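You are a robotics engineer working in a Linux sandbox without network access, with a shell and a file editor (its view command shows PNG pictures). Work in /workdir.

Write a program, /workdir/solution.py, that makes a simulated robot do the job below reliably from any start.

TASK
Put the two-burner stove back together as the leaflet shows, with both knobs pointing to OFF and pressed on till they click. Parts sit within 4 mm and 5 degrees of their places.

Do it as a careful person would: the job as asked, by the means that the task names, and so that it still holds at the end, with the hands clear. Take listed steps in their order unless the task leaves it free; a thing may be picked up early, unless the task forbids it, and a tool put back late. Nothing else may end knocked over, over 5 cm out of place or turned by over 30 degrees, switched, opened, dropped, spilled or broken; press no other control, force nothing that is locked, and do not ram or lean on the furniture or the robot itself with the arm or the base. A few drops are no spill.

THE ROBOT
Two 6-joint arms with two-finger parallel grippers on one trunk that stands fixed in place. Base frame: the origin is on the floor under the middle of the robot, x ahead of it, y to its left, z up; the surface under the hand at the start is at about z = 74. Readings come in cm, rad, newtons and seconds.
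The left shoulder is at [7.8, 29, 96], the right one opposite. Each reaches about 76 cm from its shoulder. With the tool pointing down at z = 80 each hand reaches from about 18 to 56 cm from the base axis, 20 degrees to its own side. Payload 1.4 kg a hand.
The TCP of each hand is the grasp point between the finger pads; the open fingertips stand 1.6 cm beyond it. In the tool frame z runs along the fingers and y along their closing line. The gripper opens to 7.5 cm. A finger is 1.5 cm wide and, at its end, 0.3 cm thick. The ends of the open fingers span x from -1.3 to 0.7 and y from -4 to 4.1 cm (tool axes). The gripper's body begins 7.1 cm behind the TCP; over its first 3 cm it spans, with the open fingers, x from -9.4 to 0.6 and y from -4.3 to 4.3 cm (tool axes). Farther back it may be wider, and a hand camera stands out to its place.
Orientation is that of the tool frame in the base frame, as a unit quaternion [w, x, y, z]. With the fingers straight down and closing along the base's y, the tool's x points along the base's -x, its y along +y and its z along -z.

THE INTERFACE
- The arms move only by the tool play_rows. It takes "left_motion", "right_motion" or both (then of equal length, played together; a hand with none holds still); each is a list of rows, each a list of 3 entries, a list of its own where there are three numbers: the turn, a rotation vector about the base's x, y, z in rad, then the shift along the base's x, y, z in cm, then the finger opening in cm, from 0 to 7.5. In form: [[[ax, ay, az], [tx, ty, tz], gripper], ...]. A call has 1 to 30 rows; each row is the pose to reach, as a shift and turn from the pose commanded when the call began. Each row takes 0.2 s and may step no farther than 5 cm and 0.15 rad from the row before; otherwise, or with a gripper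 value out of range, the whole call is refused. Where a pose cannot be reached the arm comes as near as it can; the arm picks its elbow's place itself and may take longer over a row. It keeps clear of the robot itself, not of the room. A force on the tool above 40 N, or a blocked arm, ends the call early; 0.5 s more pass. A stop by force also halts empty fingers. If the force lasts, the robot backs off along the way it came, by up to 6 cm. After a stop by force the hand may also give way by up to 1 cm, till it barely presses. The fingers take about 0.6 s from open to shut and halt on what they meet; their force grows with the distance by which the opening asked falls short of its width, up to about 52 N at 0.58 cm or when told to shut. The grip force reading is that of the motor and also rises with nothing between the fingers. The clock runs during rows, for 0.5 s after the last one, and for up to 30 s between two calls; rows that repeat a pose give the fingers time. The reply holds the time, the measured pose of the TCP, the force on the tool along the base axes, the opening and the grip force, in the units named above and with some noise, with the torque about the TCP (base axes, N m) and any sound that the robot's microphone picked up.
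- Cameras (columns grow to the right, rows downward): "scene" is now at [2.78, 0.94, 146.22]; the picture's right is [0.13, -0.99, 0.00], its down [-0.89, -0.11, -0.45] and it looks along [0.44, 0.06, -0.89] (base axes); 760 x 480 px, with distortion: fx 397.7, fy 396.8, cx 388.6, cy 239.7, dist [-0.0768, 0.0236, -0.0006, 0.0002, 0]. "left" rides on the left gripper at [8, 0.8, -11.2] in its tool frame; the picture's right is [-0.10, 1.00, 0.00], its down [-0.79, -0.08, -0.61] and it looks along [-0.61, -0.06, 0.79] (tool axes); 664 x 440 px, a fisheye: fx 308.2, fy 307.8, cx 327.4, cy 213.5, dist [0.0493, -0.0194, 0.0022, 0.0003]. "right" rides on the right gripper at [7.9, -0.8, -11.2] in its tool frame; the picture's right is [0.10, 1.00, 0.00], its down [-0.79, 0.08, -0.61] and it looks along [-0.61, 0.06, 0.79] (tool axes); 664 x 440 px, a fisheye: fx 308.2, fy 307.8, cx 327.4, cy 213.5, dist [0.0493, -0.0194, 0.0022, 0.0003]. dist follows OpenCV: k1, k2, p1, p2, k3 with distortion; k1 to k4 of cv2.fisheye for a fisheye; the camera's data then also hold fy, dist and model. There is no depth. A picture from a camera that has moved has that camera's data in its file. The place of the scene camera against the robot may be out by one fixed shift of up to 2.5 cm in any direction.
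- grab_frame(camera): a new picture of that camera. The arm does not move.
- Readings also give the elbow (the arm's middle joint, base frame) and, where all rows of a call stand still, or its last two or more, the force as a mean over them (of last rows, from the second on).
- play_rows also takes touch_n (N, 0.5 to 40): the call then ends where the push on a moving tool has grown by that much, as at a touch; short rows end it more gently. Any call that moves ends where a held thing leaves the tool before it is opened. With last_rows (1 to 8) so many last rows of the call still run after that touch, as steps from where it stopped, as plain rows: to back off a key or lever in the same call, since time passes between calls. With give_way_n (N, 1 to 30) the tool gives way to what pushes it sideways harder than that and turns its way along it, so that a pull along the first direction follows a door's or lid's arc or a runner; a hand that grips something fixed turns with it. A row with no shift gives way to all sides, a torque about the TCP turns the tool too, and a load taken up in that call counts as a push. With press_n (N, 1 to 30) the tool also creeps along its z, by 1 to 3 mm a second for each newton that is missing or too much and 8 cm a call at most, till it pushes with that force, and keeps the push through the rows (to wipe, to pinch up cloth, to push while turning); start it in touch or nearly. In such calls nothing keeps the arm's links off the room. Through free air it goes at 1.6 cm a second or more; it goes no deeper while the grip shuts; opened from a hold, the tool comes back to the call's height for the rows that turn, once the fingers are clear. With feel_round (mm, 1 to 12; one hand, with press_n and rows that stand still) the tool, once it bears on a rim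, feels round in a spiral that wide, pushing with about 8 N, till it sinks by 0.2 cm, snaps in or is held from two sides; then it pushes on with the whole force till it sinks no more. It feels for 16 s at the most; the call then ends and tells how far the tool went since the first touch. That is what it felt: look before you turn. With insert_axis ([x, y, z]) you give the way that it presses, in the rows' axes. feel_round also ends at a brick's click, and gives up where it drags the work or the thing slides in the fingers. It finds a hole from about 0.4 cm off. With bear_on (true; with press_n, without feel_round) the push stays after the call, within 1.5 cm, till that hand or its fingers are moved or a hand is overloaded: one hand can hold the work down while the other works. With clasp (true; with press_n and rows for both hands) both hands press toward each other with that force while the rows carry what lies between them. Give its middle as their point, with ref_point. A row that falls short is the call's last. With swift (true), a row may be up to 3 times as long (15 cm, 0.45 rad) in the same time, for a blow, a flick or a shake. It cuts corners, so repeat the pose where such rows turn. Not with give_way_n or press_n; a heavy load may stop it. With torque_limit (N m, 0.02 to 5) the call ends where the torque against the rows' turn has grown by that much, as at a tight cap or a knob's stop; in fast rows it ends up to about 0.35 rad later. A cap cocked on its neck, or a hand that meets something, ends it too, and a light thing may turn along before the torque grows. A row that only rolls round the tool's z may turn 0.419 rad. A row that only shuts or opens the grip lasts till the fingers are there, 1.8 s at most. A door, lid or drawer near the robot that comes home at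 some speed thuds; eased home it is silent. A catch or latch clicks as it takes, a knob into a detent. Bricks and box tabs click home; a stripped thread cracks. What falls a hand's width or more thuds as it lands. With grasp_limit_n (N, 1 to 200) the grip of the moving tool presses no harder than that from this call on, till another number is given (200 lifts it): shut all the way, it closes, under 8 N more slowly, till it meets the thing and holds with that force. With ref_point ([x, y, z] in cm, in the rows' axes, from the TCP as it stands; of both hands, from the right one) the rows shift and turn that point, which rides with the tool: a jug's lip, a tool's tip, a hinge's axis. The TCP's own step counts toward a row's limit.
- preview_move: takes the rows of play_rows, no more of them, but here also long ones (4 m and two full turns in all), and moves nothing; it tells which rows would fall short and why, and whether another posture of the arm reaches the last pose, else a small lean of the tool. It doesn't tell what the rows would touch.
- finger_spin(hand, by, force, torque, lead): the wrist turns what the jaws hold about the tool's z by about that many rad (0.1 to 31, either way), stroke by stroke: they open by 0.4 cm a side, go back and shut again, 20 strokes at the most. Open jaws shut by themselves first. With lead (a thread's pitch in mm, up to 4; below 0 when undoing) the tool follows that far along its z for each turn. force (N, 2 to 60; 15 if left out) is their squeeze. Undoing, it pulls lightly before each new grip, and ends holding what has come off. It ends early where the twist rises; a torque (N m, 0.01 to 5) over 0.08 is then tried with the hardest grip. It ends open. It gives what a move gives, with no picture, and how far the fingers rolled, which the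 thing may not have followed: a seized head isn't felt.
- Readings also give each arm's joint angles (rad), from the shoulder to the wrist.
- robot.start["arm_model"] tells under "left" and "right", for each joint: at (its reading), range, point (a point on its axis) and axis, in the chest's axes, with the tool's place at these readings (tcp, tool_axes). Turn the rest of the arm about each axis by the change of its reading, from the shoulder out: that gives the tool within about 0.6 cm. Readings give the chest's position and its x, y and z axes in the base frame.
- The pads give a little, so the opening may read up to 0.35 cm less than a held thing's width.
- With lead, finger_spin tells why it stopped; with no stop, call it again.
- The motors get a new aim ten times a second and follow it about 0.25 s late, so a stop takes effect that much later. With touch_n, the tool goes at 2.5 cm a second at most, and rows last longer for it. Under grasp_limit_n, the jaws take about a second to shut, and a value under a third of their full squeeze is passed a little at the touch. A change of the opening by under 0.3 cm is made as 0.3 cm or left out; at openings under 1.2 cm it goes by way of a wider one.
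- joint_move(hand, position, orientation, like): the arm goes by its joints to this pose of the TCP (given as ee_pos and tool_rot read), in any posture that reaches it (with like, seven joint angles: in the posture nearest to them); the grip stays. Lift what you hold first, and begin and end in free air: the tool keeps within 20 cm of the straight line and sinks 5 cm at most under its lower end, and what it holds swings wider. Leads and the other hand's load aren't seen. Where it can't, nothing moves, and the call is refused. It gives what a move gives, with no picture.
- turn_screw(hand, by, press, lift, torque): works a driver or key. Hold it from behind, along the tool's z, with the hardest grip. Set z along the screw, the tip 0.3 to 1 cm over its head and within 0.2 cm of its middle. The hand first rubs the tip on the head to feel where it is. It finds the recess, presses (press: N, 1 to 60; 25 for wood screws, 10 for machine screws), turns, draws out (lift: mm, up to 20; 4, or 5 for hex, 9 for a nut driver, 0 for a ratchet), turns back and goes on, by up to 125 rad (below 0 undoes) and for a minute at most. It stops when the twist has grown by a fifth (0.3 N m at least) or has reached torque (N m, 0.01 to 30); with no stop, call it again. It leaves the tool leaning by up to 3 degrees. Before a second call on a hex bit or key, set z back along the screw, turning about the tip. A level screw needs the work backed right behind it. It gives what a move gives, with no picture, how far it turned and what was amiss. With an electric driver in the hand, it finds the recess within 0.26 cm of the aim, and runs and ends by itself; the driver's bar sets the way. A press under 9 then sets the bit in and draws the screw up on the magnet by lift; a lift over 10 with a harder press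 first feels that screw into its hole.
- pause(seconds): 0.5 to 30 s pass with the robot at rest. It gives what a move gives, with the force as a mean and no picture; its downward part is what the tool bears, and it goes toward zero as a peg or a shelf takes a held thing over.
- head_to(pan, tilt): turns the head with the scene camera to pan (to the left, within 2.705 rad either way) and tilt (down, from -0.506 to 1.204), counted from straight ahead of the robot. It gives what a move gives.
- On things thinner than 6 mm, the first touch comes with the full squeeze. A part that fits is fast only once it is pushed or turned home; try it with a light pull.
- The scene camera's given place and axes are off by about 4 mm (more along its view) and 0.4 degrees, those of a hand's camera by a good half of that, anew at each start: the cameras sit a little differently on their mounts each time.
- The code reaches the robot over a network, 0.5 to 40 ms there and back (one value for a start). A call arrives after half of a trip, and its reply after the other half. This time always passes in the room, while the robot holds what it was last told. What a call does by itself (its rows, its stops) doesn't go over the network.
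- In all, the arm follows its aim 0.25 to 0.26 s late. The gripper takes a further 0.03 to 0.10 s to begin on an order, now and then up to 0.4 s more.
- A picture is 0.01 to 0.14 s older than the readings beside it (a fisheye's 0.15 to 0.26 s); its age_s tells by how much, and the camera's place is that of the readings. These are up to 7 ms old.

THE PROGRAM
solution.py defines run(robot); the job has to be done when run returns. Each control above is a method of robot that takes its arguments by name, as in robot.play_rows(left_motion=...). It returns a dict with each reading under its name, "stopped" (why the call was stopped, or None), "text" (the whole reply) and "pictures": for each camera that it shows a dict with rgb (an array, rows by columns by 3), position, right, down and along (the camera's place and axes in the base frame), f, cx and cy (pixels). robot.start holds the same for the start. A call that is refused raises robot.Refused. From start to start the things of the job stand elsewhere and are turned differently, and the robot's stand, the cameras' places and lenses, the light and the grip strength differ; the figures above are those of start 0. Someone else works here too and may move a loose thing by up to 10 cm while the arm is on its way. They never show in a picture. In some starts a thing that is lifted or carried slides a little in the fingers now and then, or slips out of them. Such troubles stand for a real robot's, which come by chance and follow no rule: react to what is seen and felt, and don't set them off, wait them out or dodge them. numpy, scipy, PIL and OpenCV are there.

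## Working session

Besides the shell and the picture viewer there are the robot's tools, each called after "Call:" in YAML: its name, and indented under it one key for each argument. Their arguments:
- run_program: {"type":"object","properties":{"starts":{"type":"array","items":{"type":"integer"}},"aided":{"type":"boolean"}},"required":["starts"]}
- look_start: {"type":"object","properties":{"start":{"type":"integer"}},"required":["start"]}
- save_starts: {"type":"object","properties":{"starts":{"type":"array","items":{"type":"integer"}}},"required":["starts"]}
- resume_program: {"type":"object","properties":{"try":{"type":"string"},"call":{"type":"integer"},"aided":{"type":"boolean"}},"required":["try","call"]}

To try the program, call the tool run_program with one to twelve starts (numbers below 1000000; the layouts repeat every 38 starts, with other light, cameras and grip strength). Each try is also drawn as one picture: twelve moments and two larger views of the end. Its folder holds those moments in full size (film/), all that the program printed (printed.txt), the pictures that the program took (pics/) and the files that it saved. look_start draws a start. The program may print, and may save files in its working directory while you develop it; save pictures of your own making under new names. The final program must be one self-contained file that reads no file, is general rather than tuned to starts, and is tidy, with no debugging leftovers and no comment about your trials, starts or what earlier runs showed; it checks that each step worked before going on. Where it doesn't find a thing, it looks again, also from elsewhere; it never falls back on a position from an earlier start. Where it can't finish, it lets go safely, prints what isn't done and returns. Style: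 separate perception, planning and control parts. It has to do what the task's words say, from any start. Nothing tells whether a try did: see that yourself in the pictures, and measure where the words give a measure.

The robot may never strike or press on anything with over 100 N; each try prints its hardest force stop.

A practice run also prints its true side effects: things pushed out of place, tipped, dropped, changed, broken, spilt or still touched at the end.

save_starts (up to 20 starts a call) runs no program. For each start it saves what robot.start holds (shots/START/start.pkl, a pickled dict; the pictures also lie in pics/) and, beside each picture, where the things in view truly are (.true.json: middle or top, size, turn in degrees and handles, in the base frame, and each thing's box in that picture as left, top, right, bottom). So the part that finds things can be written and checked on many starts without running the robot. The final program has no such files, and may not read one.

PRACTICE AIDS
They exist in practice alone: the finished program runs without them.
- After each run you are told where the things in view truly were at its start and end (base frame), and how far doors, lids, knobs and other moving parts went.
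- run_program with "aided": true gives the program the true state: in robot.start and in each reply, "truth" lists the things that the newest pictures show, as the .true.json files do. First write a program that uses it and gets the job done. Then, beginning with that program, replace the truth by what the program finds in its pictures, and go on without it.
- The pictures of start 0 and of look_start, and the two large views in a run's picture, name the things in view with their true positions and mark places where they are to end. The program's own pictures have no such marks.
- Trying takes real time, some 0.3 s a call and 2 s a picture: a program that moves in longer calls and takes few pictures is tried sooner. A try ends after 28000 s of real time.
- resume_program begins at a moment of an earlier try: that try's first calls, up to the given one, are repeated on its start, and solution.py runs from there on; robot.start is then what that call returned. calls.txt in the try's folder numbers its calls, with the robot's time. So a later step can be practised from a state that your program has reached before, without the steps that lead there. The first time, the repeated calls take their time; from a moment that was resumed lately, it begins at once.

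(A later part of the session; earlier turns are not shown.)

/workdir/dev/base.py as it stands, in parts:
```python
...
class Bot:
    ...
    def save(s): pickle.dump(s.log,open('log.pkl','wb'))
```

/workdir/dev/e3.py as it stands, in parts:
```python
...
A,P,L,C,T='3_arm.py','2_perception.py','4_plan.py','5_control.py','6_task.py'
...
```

View /workdir/runs/040_start30/film.png

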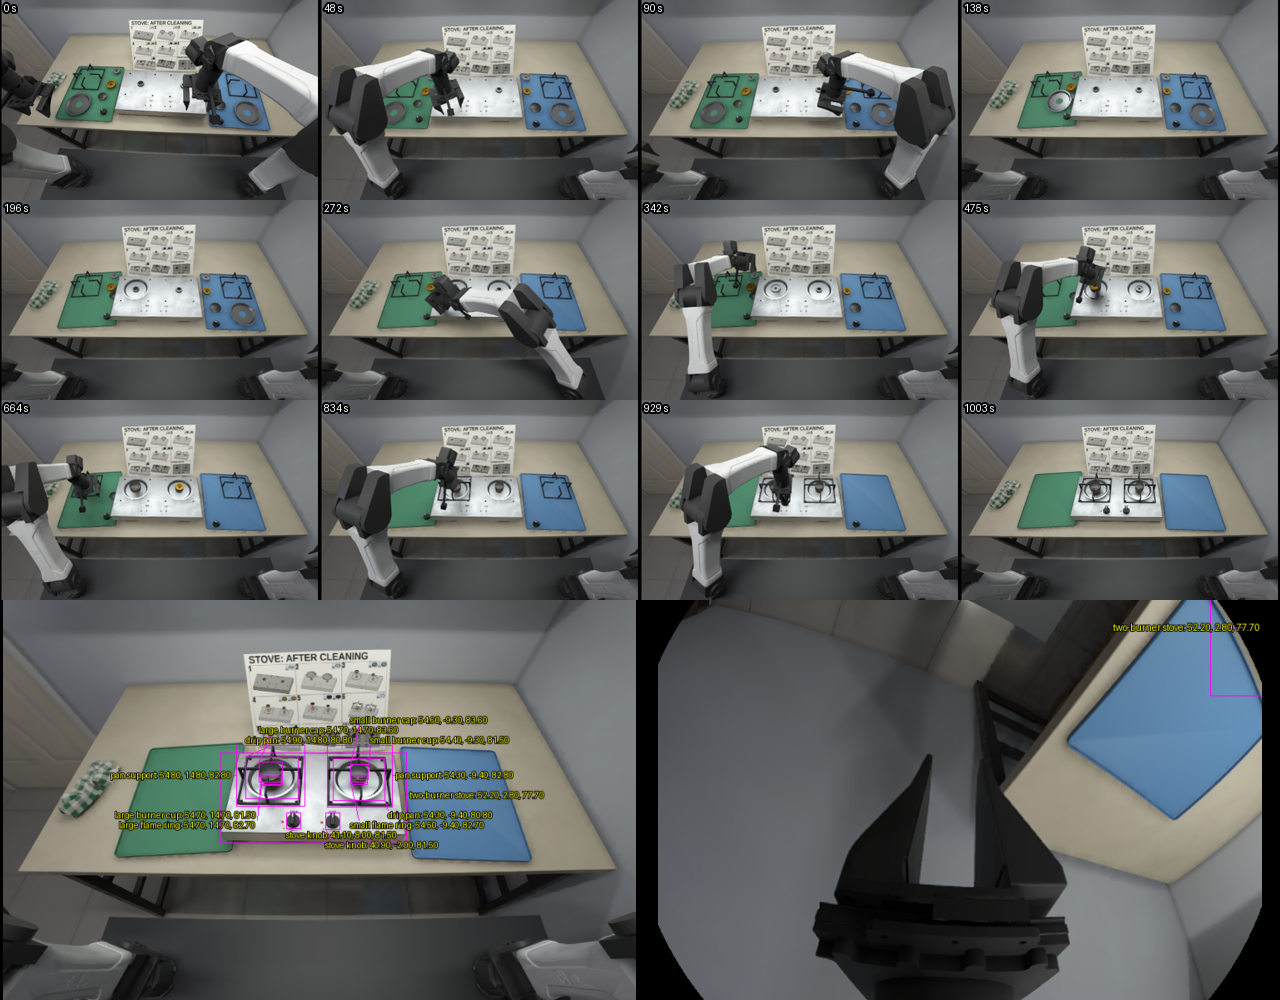

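```bash
cd /workdir; cat > /tmp/v.py <<'EOF'
import os,sys
from PIL import Image, ImageDraw
E=[(28,466),(29,80),(29,411),(30,49),(30,349),(32,400),(33,45),(33,61),(34,235),(35,81),(35,97),(36,285),(37,82)]
def sheet(ev,name):
    W,H=400,265; im=Image.new('RGB',(W*4,H*len(ev)))
    for r,(s,c) in enumerate(ev):
        d=f'runs/040_start{s}'; P=sorted((int(f.split('_')[0]),f) for f in os.listdir(d+'/pics') if f.endswith('.png'))
        before=[p for p in P if p[0]<=c][-2:]; after=[p for p in P if p[0]>c][:2]
        calls=[l.split() for l in open(d+'/calls.txt')]
        print(s,c,' '.join(f"{x[0]}:{x[3][:2]}@{x[1]}" for x in calls[before[-1][0]-2:c]))
        for k,(n,f) in enumerate(before+after):
            a=Image.open(f'{d}/pics/{f}').convert('RGB')
            if 'scene' in f: a=a.crop((110,60,680,380))
            else: a=a.rotate(180)
            im.paste(a.resize((W,H),Image.LANCZOS),(k*W,r*H)); ImageDraw.Draw(im).text((k*W+3,r*H+3),f'{s} {f}',fill='yellow')
    im.save(name)
sheet(E[:5],'/tmp/s1.png'); sheet(E[5:9],'/tmp/s2.png'); sheet(E[9:],'/tmp/s3.png')
EOF
python /tmp/v.py
```

```text
28 466 462:pl@850.3 463:pl@851.2 464:pl@852.4 465:pl@857.9 466:he@858.9
29 80 77:pl@165.7 78:pl@166.8 79:pl@172.3 80:he@173.4
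29 411 408:pl@732.7 409:pl@733.9 410:pl@739.0 411:he@740.0
30 49 47:pl@132.2 48:pl@137.5 49:he@138.5
30 349 348:pl@671.8 349:he@672.8
32 400 396:pl@714.9 397:pa@716.0 398:gr@716.0 399:pl@722.2 400:he@723.3
33 45 38:pl@106.1 39:pl@107.8 40:pl@108.8 41:pl@109.7 42:pl@110.6 43:pl@111.7 44:pl@116.8 45:he@117.8
33 61 59:pl@145.5 60:pl@150.2 61:he@151.2
34 235 230:pl@405.8 231:pl@406.7 232:pl@407.6 233:pl@408.8 234:pl@414.3 235:he@415.3
35 81 80:pl@168.9 81:he@169.9
35 97 90:pl@194.9 91:pl@195.8 92:pl@196.8 93:pl@197.7 94:pl@198.8 95:pl@205.3 96:pl@206.0 97:he@207.0
36 285 282:pa@533.2 283:gr@533.2 284:pl@540.7 285:he@541.7
37 82 77:pl@161.6 78:pl@162.3 79:pl@163.2 80:pl@164.3 81:pl@169.9 82:he@170.9
```

View /tmp/s1.png

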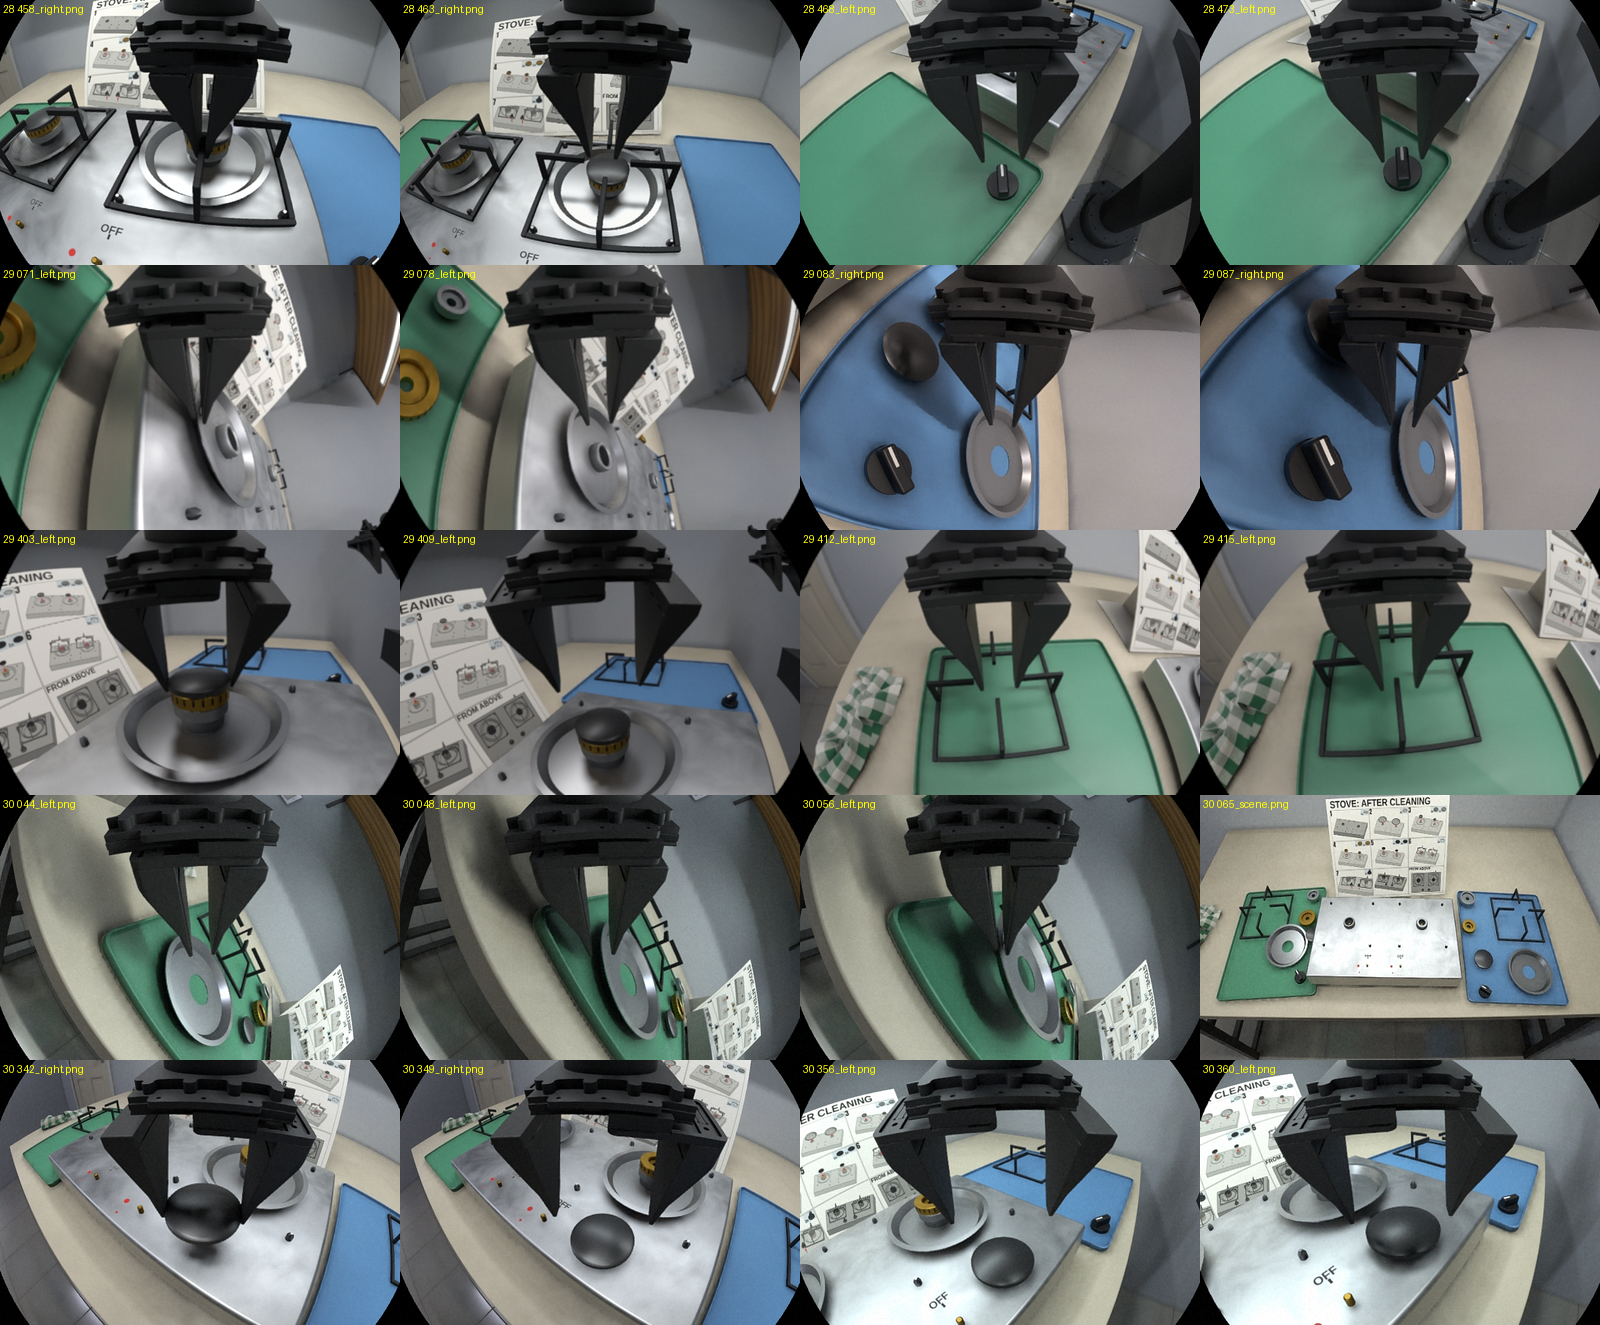

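View /tmp/s2.png

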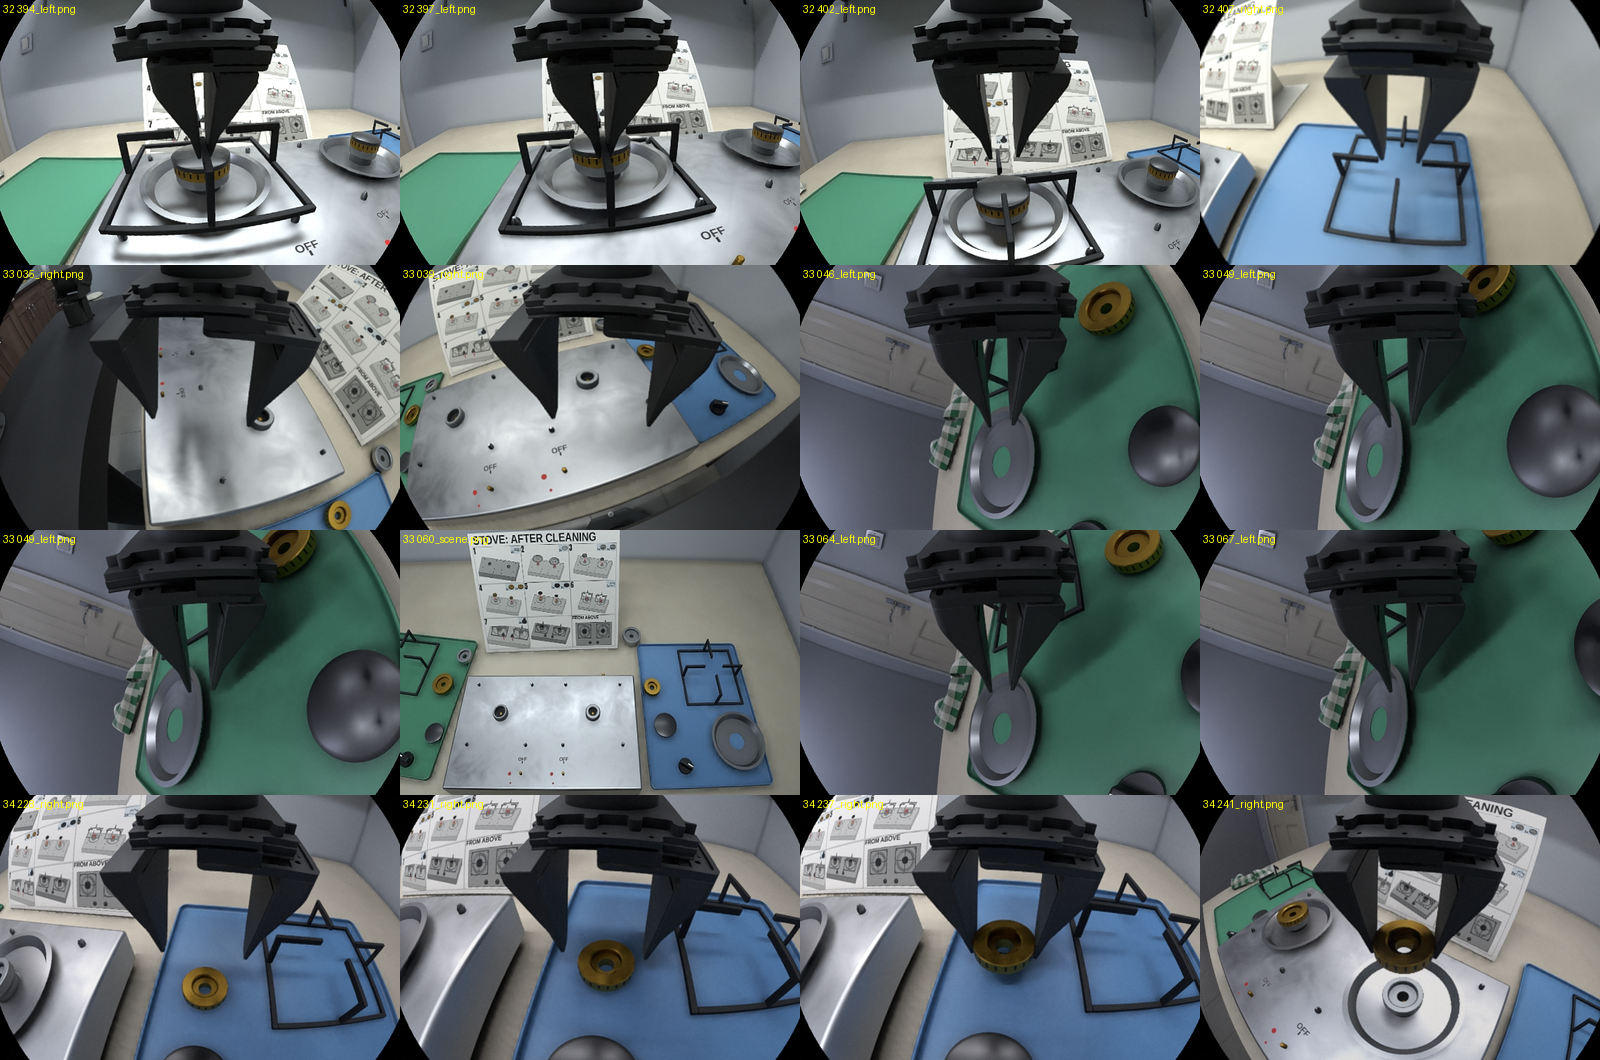

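View /tmp/s3.png

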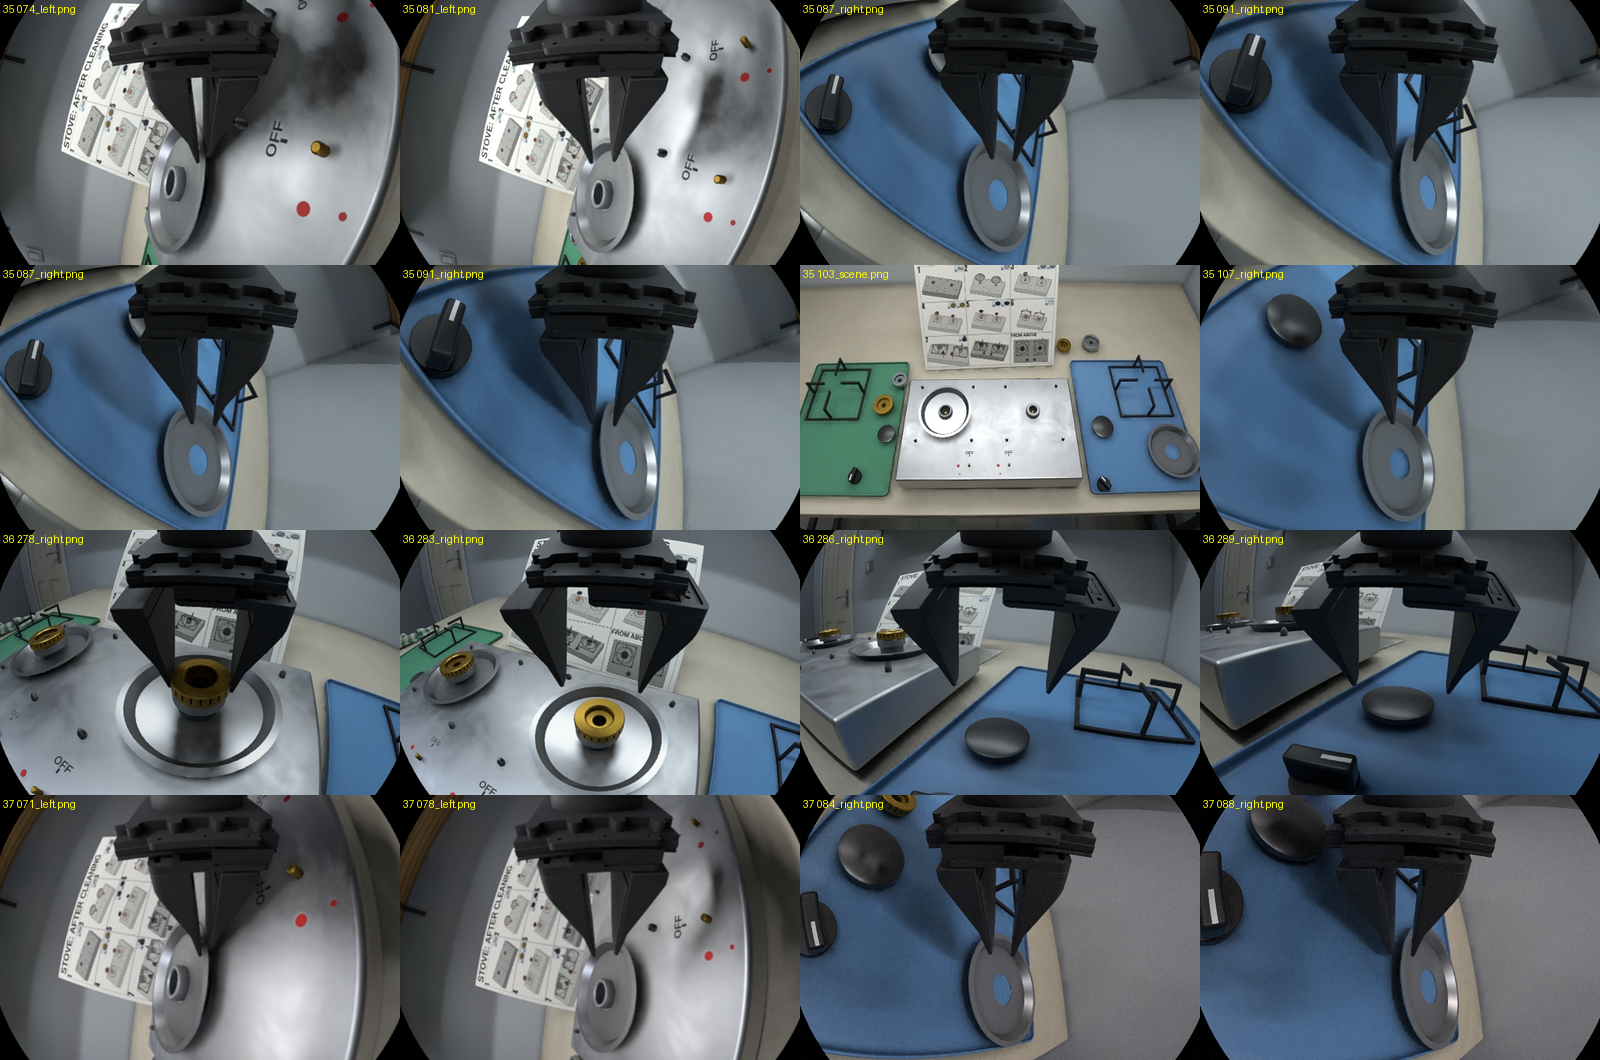

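```bash
cd /workdir; cat > /tmp/v.py <<'EOF'
import os
from PIL import Image, ImageDraw
rows=[]
for s in range(26,38):
    d=f'runs/040_start{s}'; P=[f for n,f in sorted((int(f.split('_')[0]),f) for f in os.listdir(d+'/pics') if f.endswith('.png') and not f.startswith('000'))]
    calls=[l.split() for l in open(d+'/calls.txt')]; G=[i for i,c in enumerate(calls) if c[3]=='grab_frame']; assert len(G)==len(P)
    for i in [i for i,f in enumerate(P) if 'scene' in f][1:-1]:
        rows.append((s,d,P[i-2:i+2]))
        print(s,P[i],' '.join(f"{c[3][:2]}{float(c[1])-float(b[1]):.1f}" for b,c in zip(calls[G[i-1]:G[i]],calls[G[i-1]+1:G[i]])))
def sheet(ev,name):
    W,H=400,265; im=Image.new('RGB',(W*4,H*len(ev)))
    for r,(s,d,fs) in enumerate(ev):
        for k,f in enumerate(fs):
            a=Image.open(f'{d}/pics/{f}').convert('RGB')
            a=a.crop((60,60,700,400)) if 'scene' in f else a.rotate(180)
            im.paste(a.resize((W,H),Image.LANCZOS),(k*W,r*H)); ImageDraw.Draw(im).text((k*W+3,r*H+3),f'{s} {f}',fill='yellow')
    im.save(name)
sheet(rows[:5],'/tmp/s1.png'); sheet(rows[5:9],'/tmp/s2.png'); sheet(rows[9:],'/tmp/s3.png')
EOF
python /tmp/v.py
```

```text
28 511_scene.png pl10.7 pl0.9 pl1.2 pl5.5 he1.0
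29 102_scene.png pl2.1 pl0.9 pl1.0 pl1.1 pl5.5 he1.1
29 458_scene.png pl3.2 pl0.9 pl1.2 pl5.1 he1.0
30 065_scene.png pl5.5 pl0.9 pl0.9 pl1.1 pl5.3 he1.0
30 392_scene.png pl6.6 he1.0
32 444_scene.png pl6.2 he1.1
33 060_scene.png pl2.5 pl1.7 pl1.0 pl0.9 pl0.9 pl1.1 pl5.1 he1.0
33 079_scene.png pl2.2 pl1.7 pl0.9 pl1.3 pl0.9 pl1.0 pl1.1 pl4.7 he1.0
34 270_scene.png pl1.9 pl1.3 pl1.5 pl1.2 pl0.9 pl0.9 pl1.2 pl5.5 he1.0
35 103_scene.png pl2.8 pl1.7 pl0.9 pl1.6 pl0.9 pl0.9 pl1.1 pl5.9 he1.0
35 122_scene.png pl3.2 pl1.7 pl0.9 pl1.0 pl0.9 pl1.1 pl6.5 pl0.7 he1.0
36 324_scene.png pl7.5 he1.0
37 103_scene.png pl2.4 pl0.7 pl0.9 pl1.1 pl5.6 he1.0
```

View /tmp/s1.png

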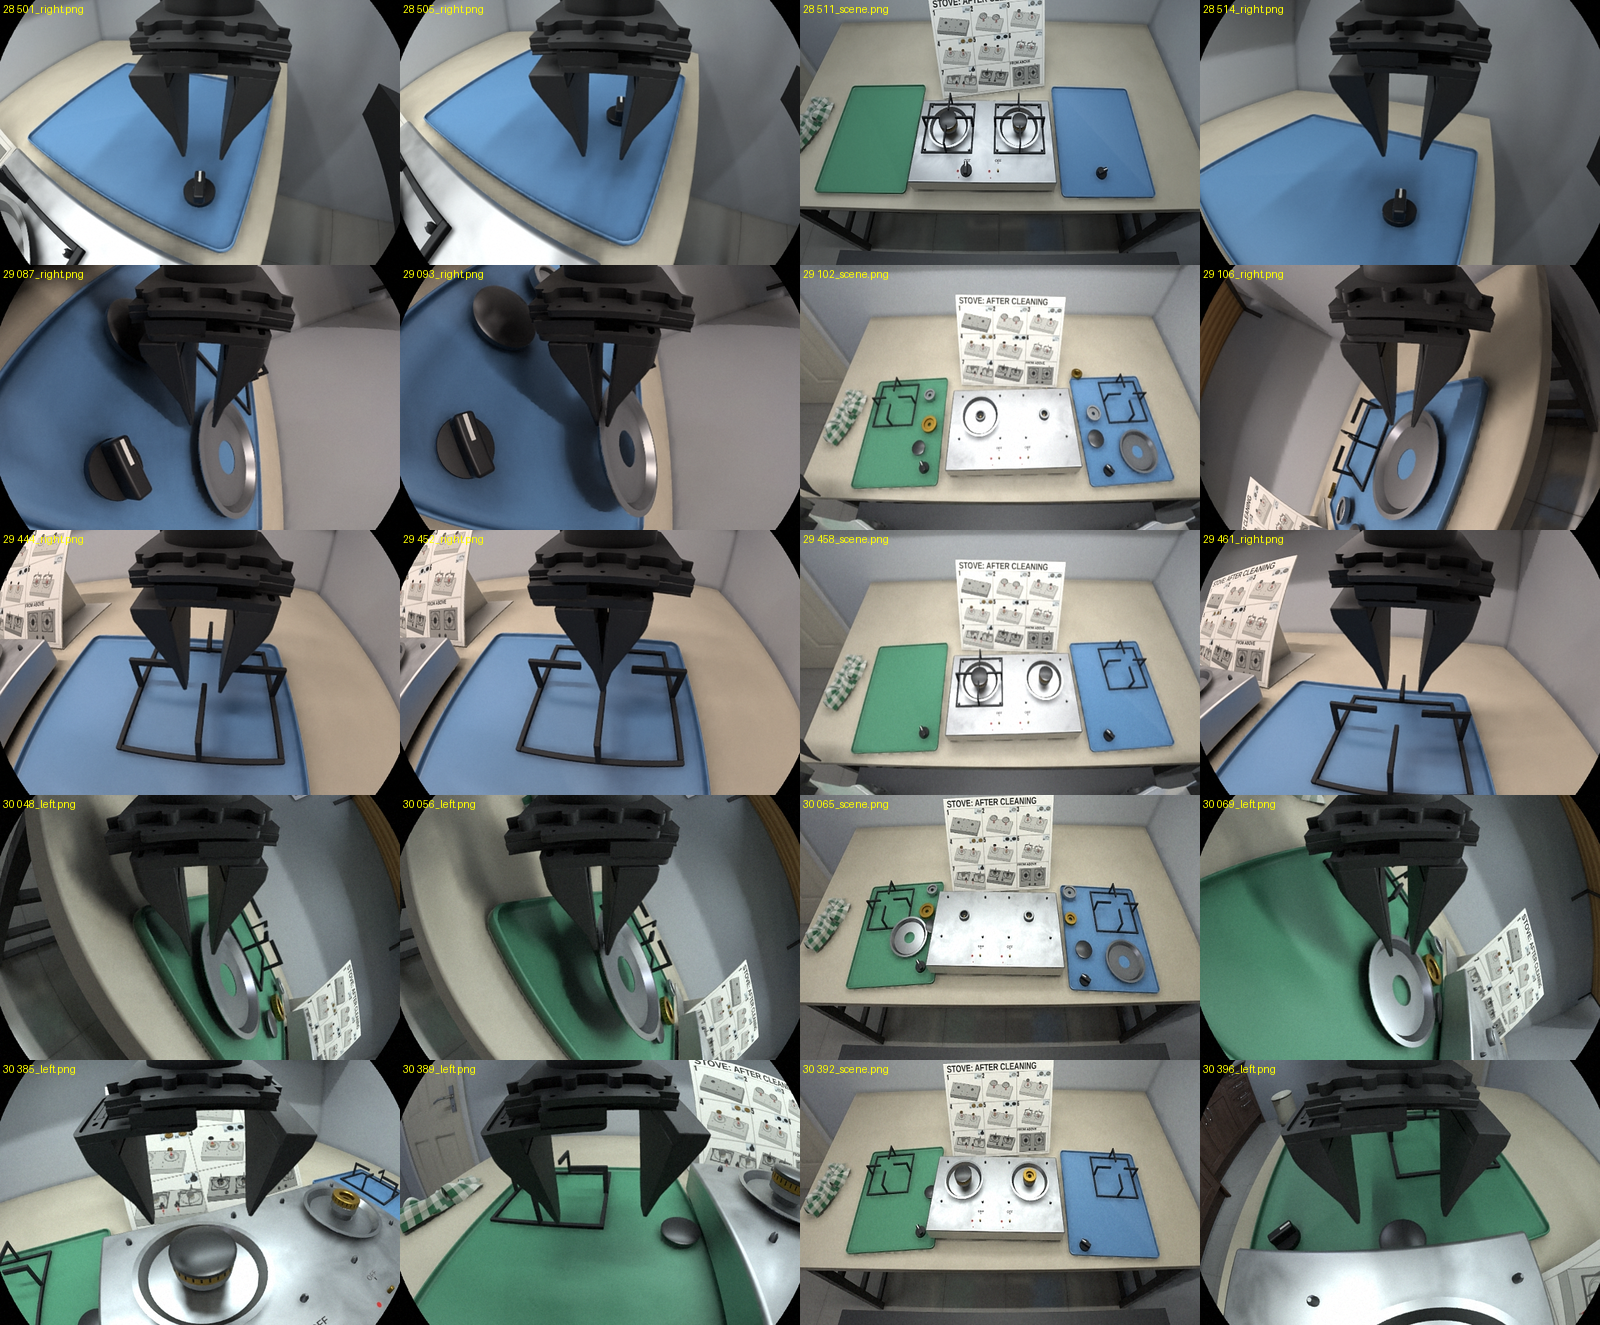

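View /tmp/s2.png

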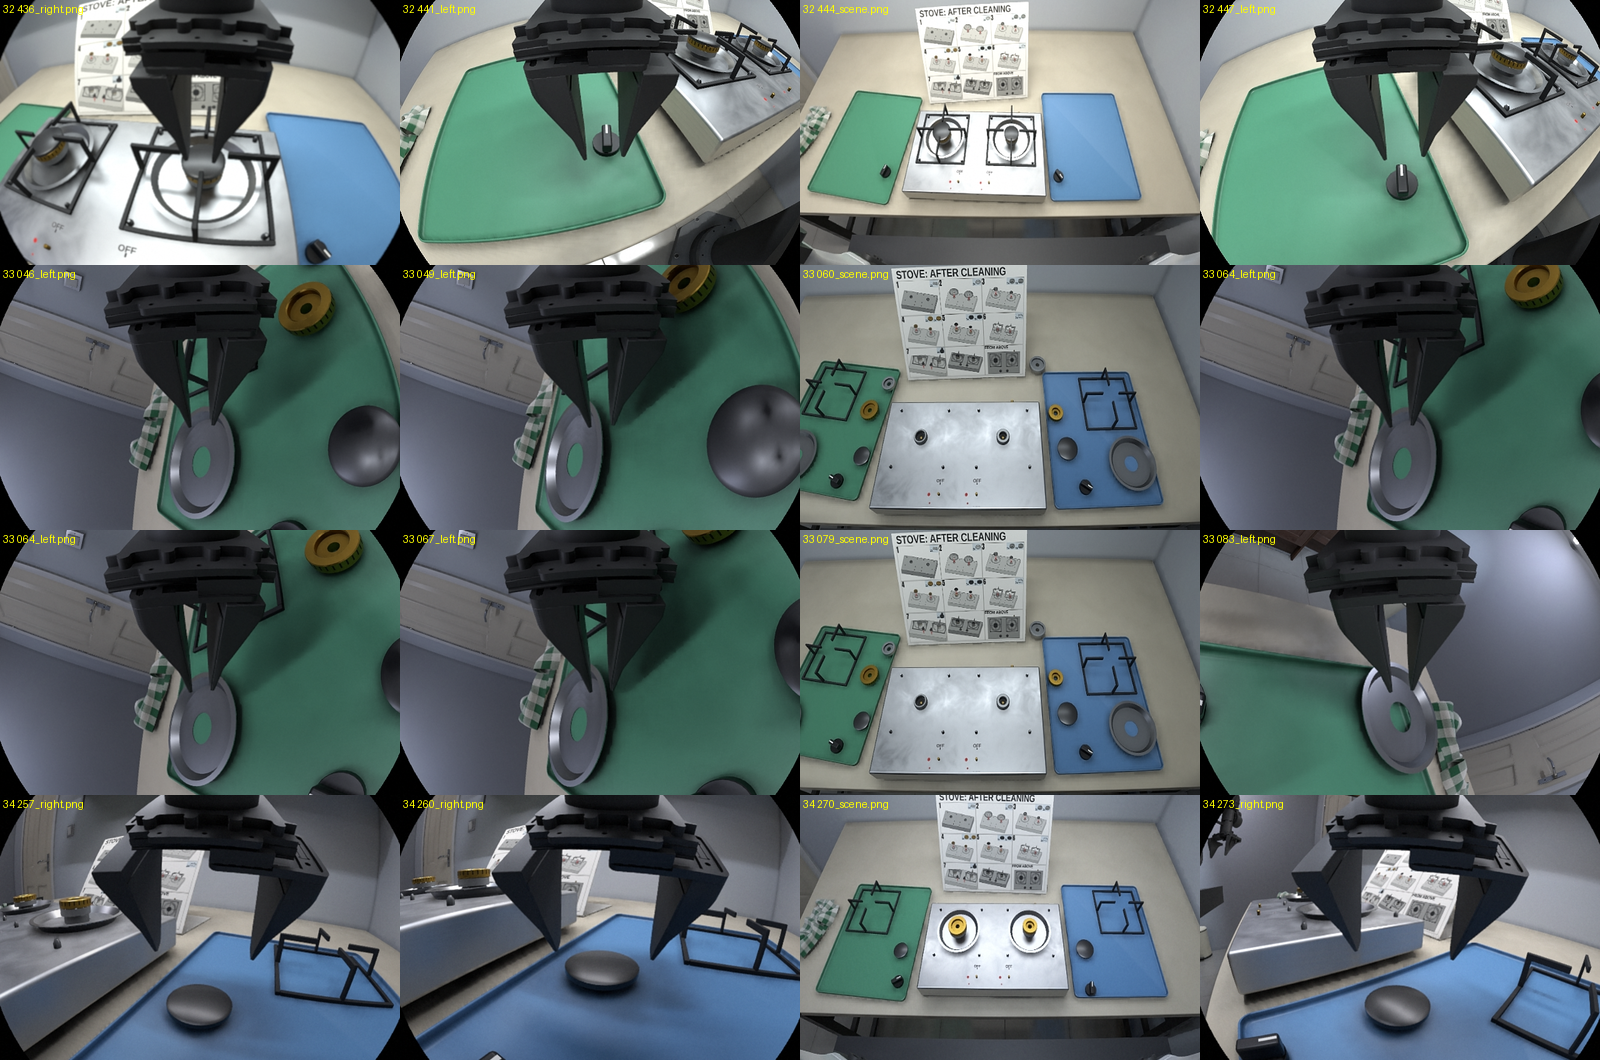

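View /tmp/s3.png

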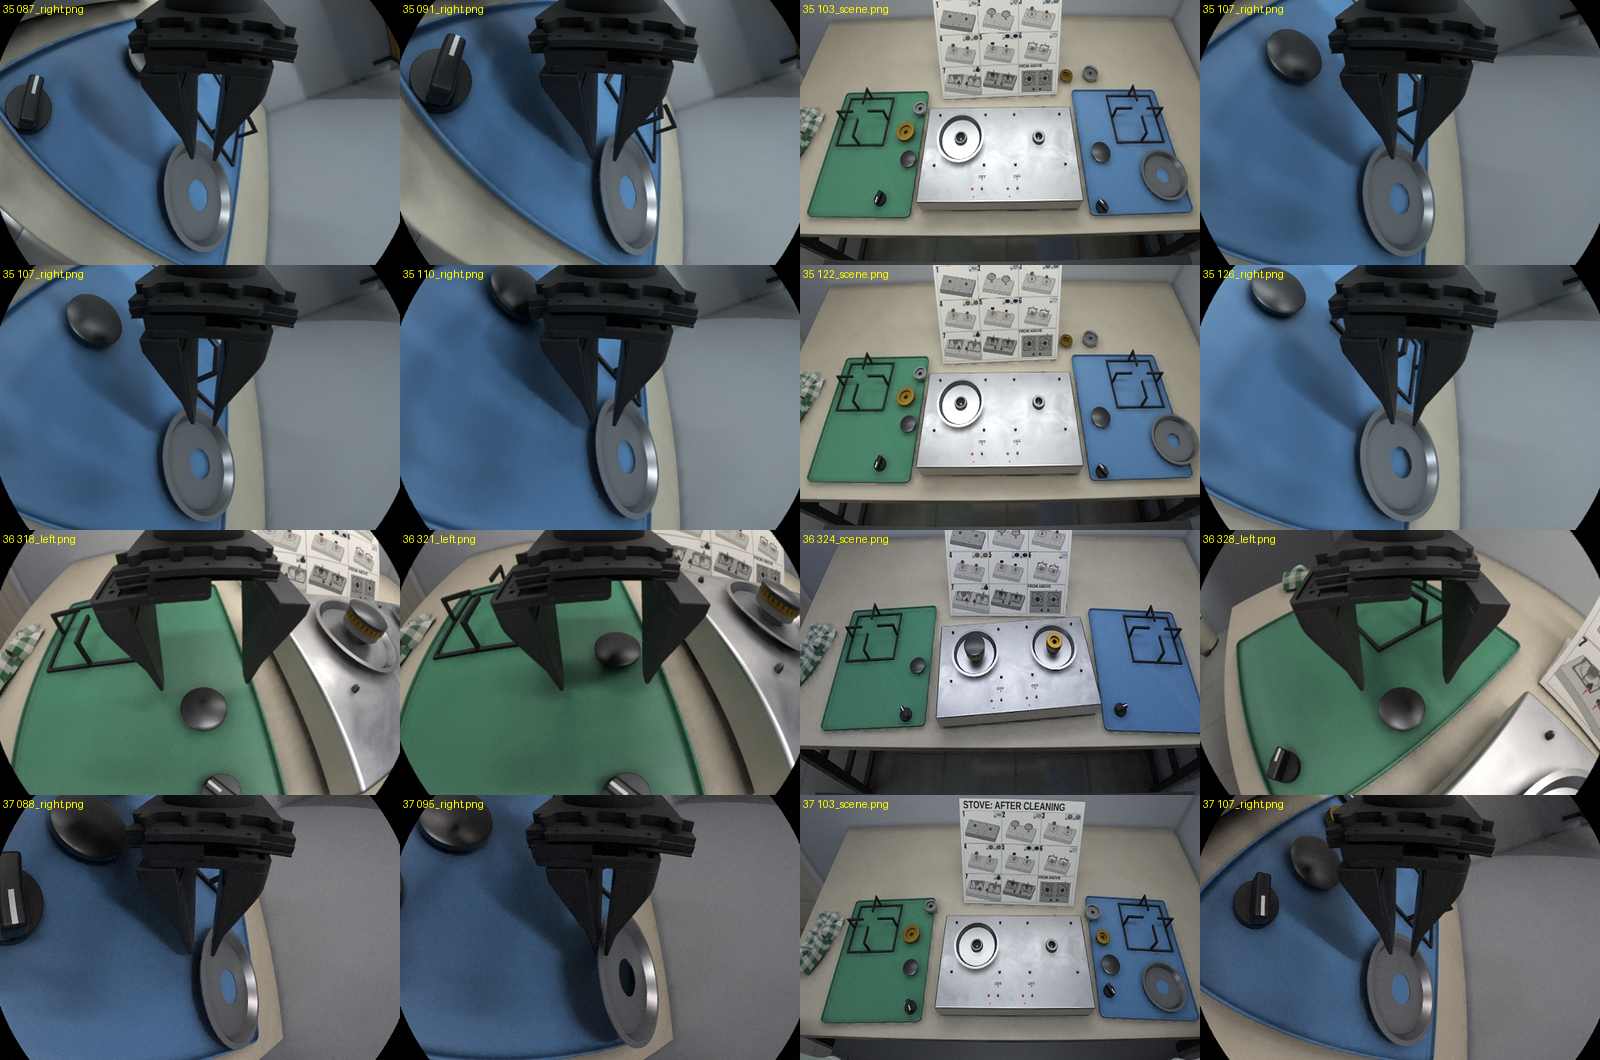

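```bash
cd /workdir && cmp solution.py dev/final_v12.py && echo same && python3 -m py_compile solution.py && wc -l solution.py && grep -nE "open\(|pickle|truth|np\.load|imread" solution.py | head; ls runs | tail -3
```

```text
same
2049 solution.py
1001:def in_the_open(hand, tool):
1654:                arm.play([in_the_open(arm.hand, arm.reading)], pace=0.5)
040_start35
040_start36
040_start37
```

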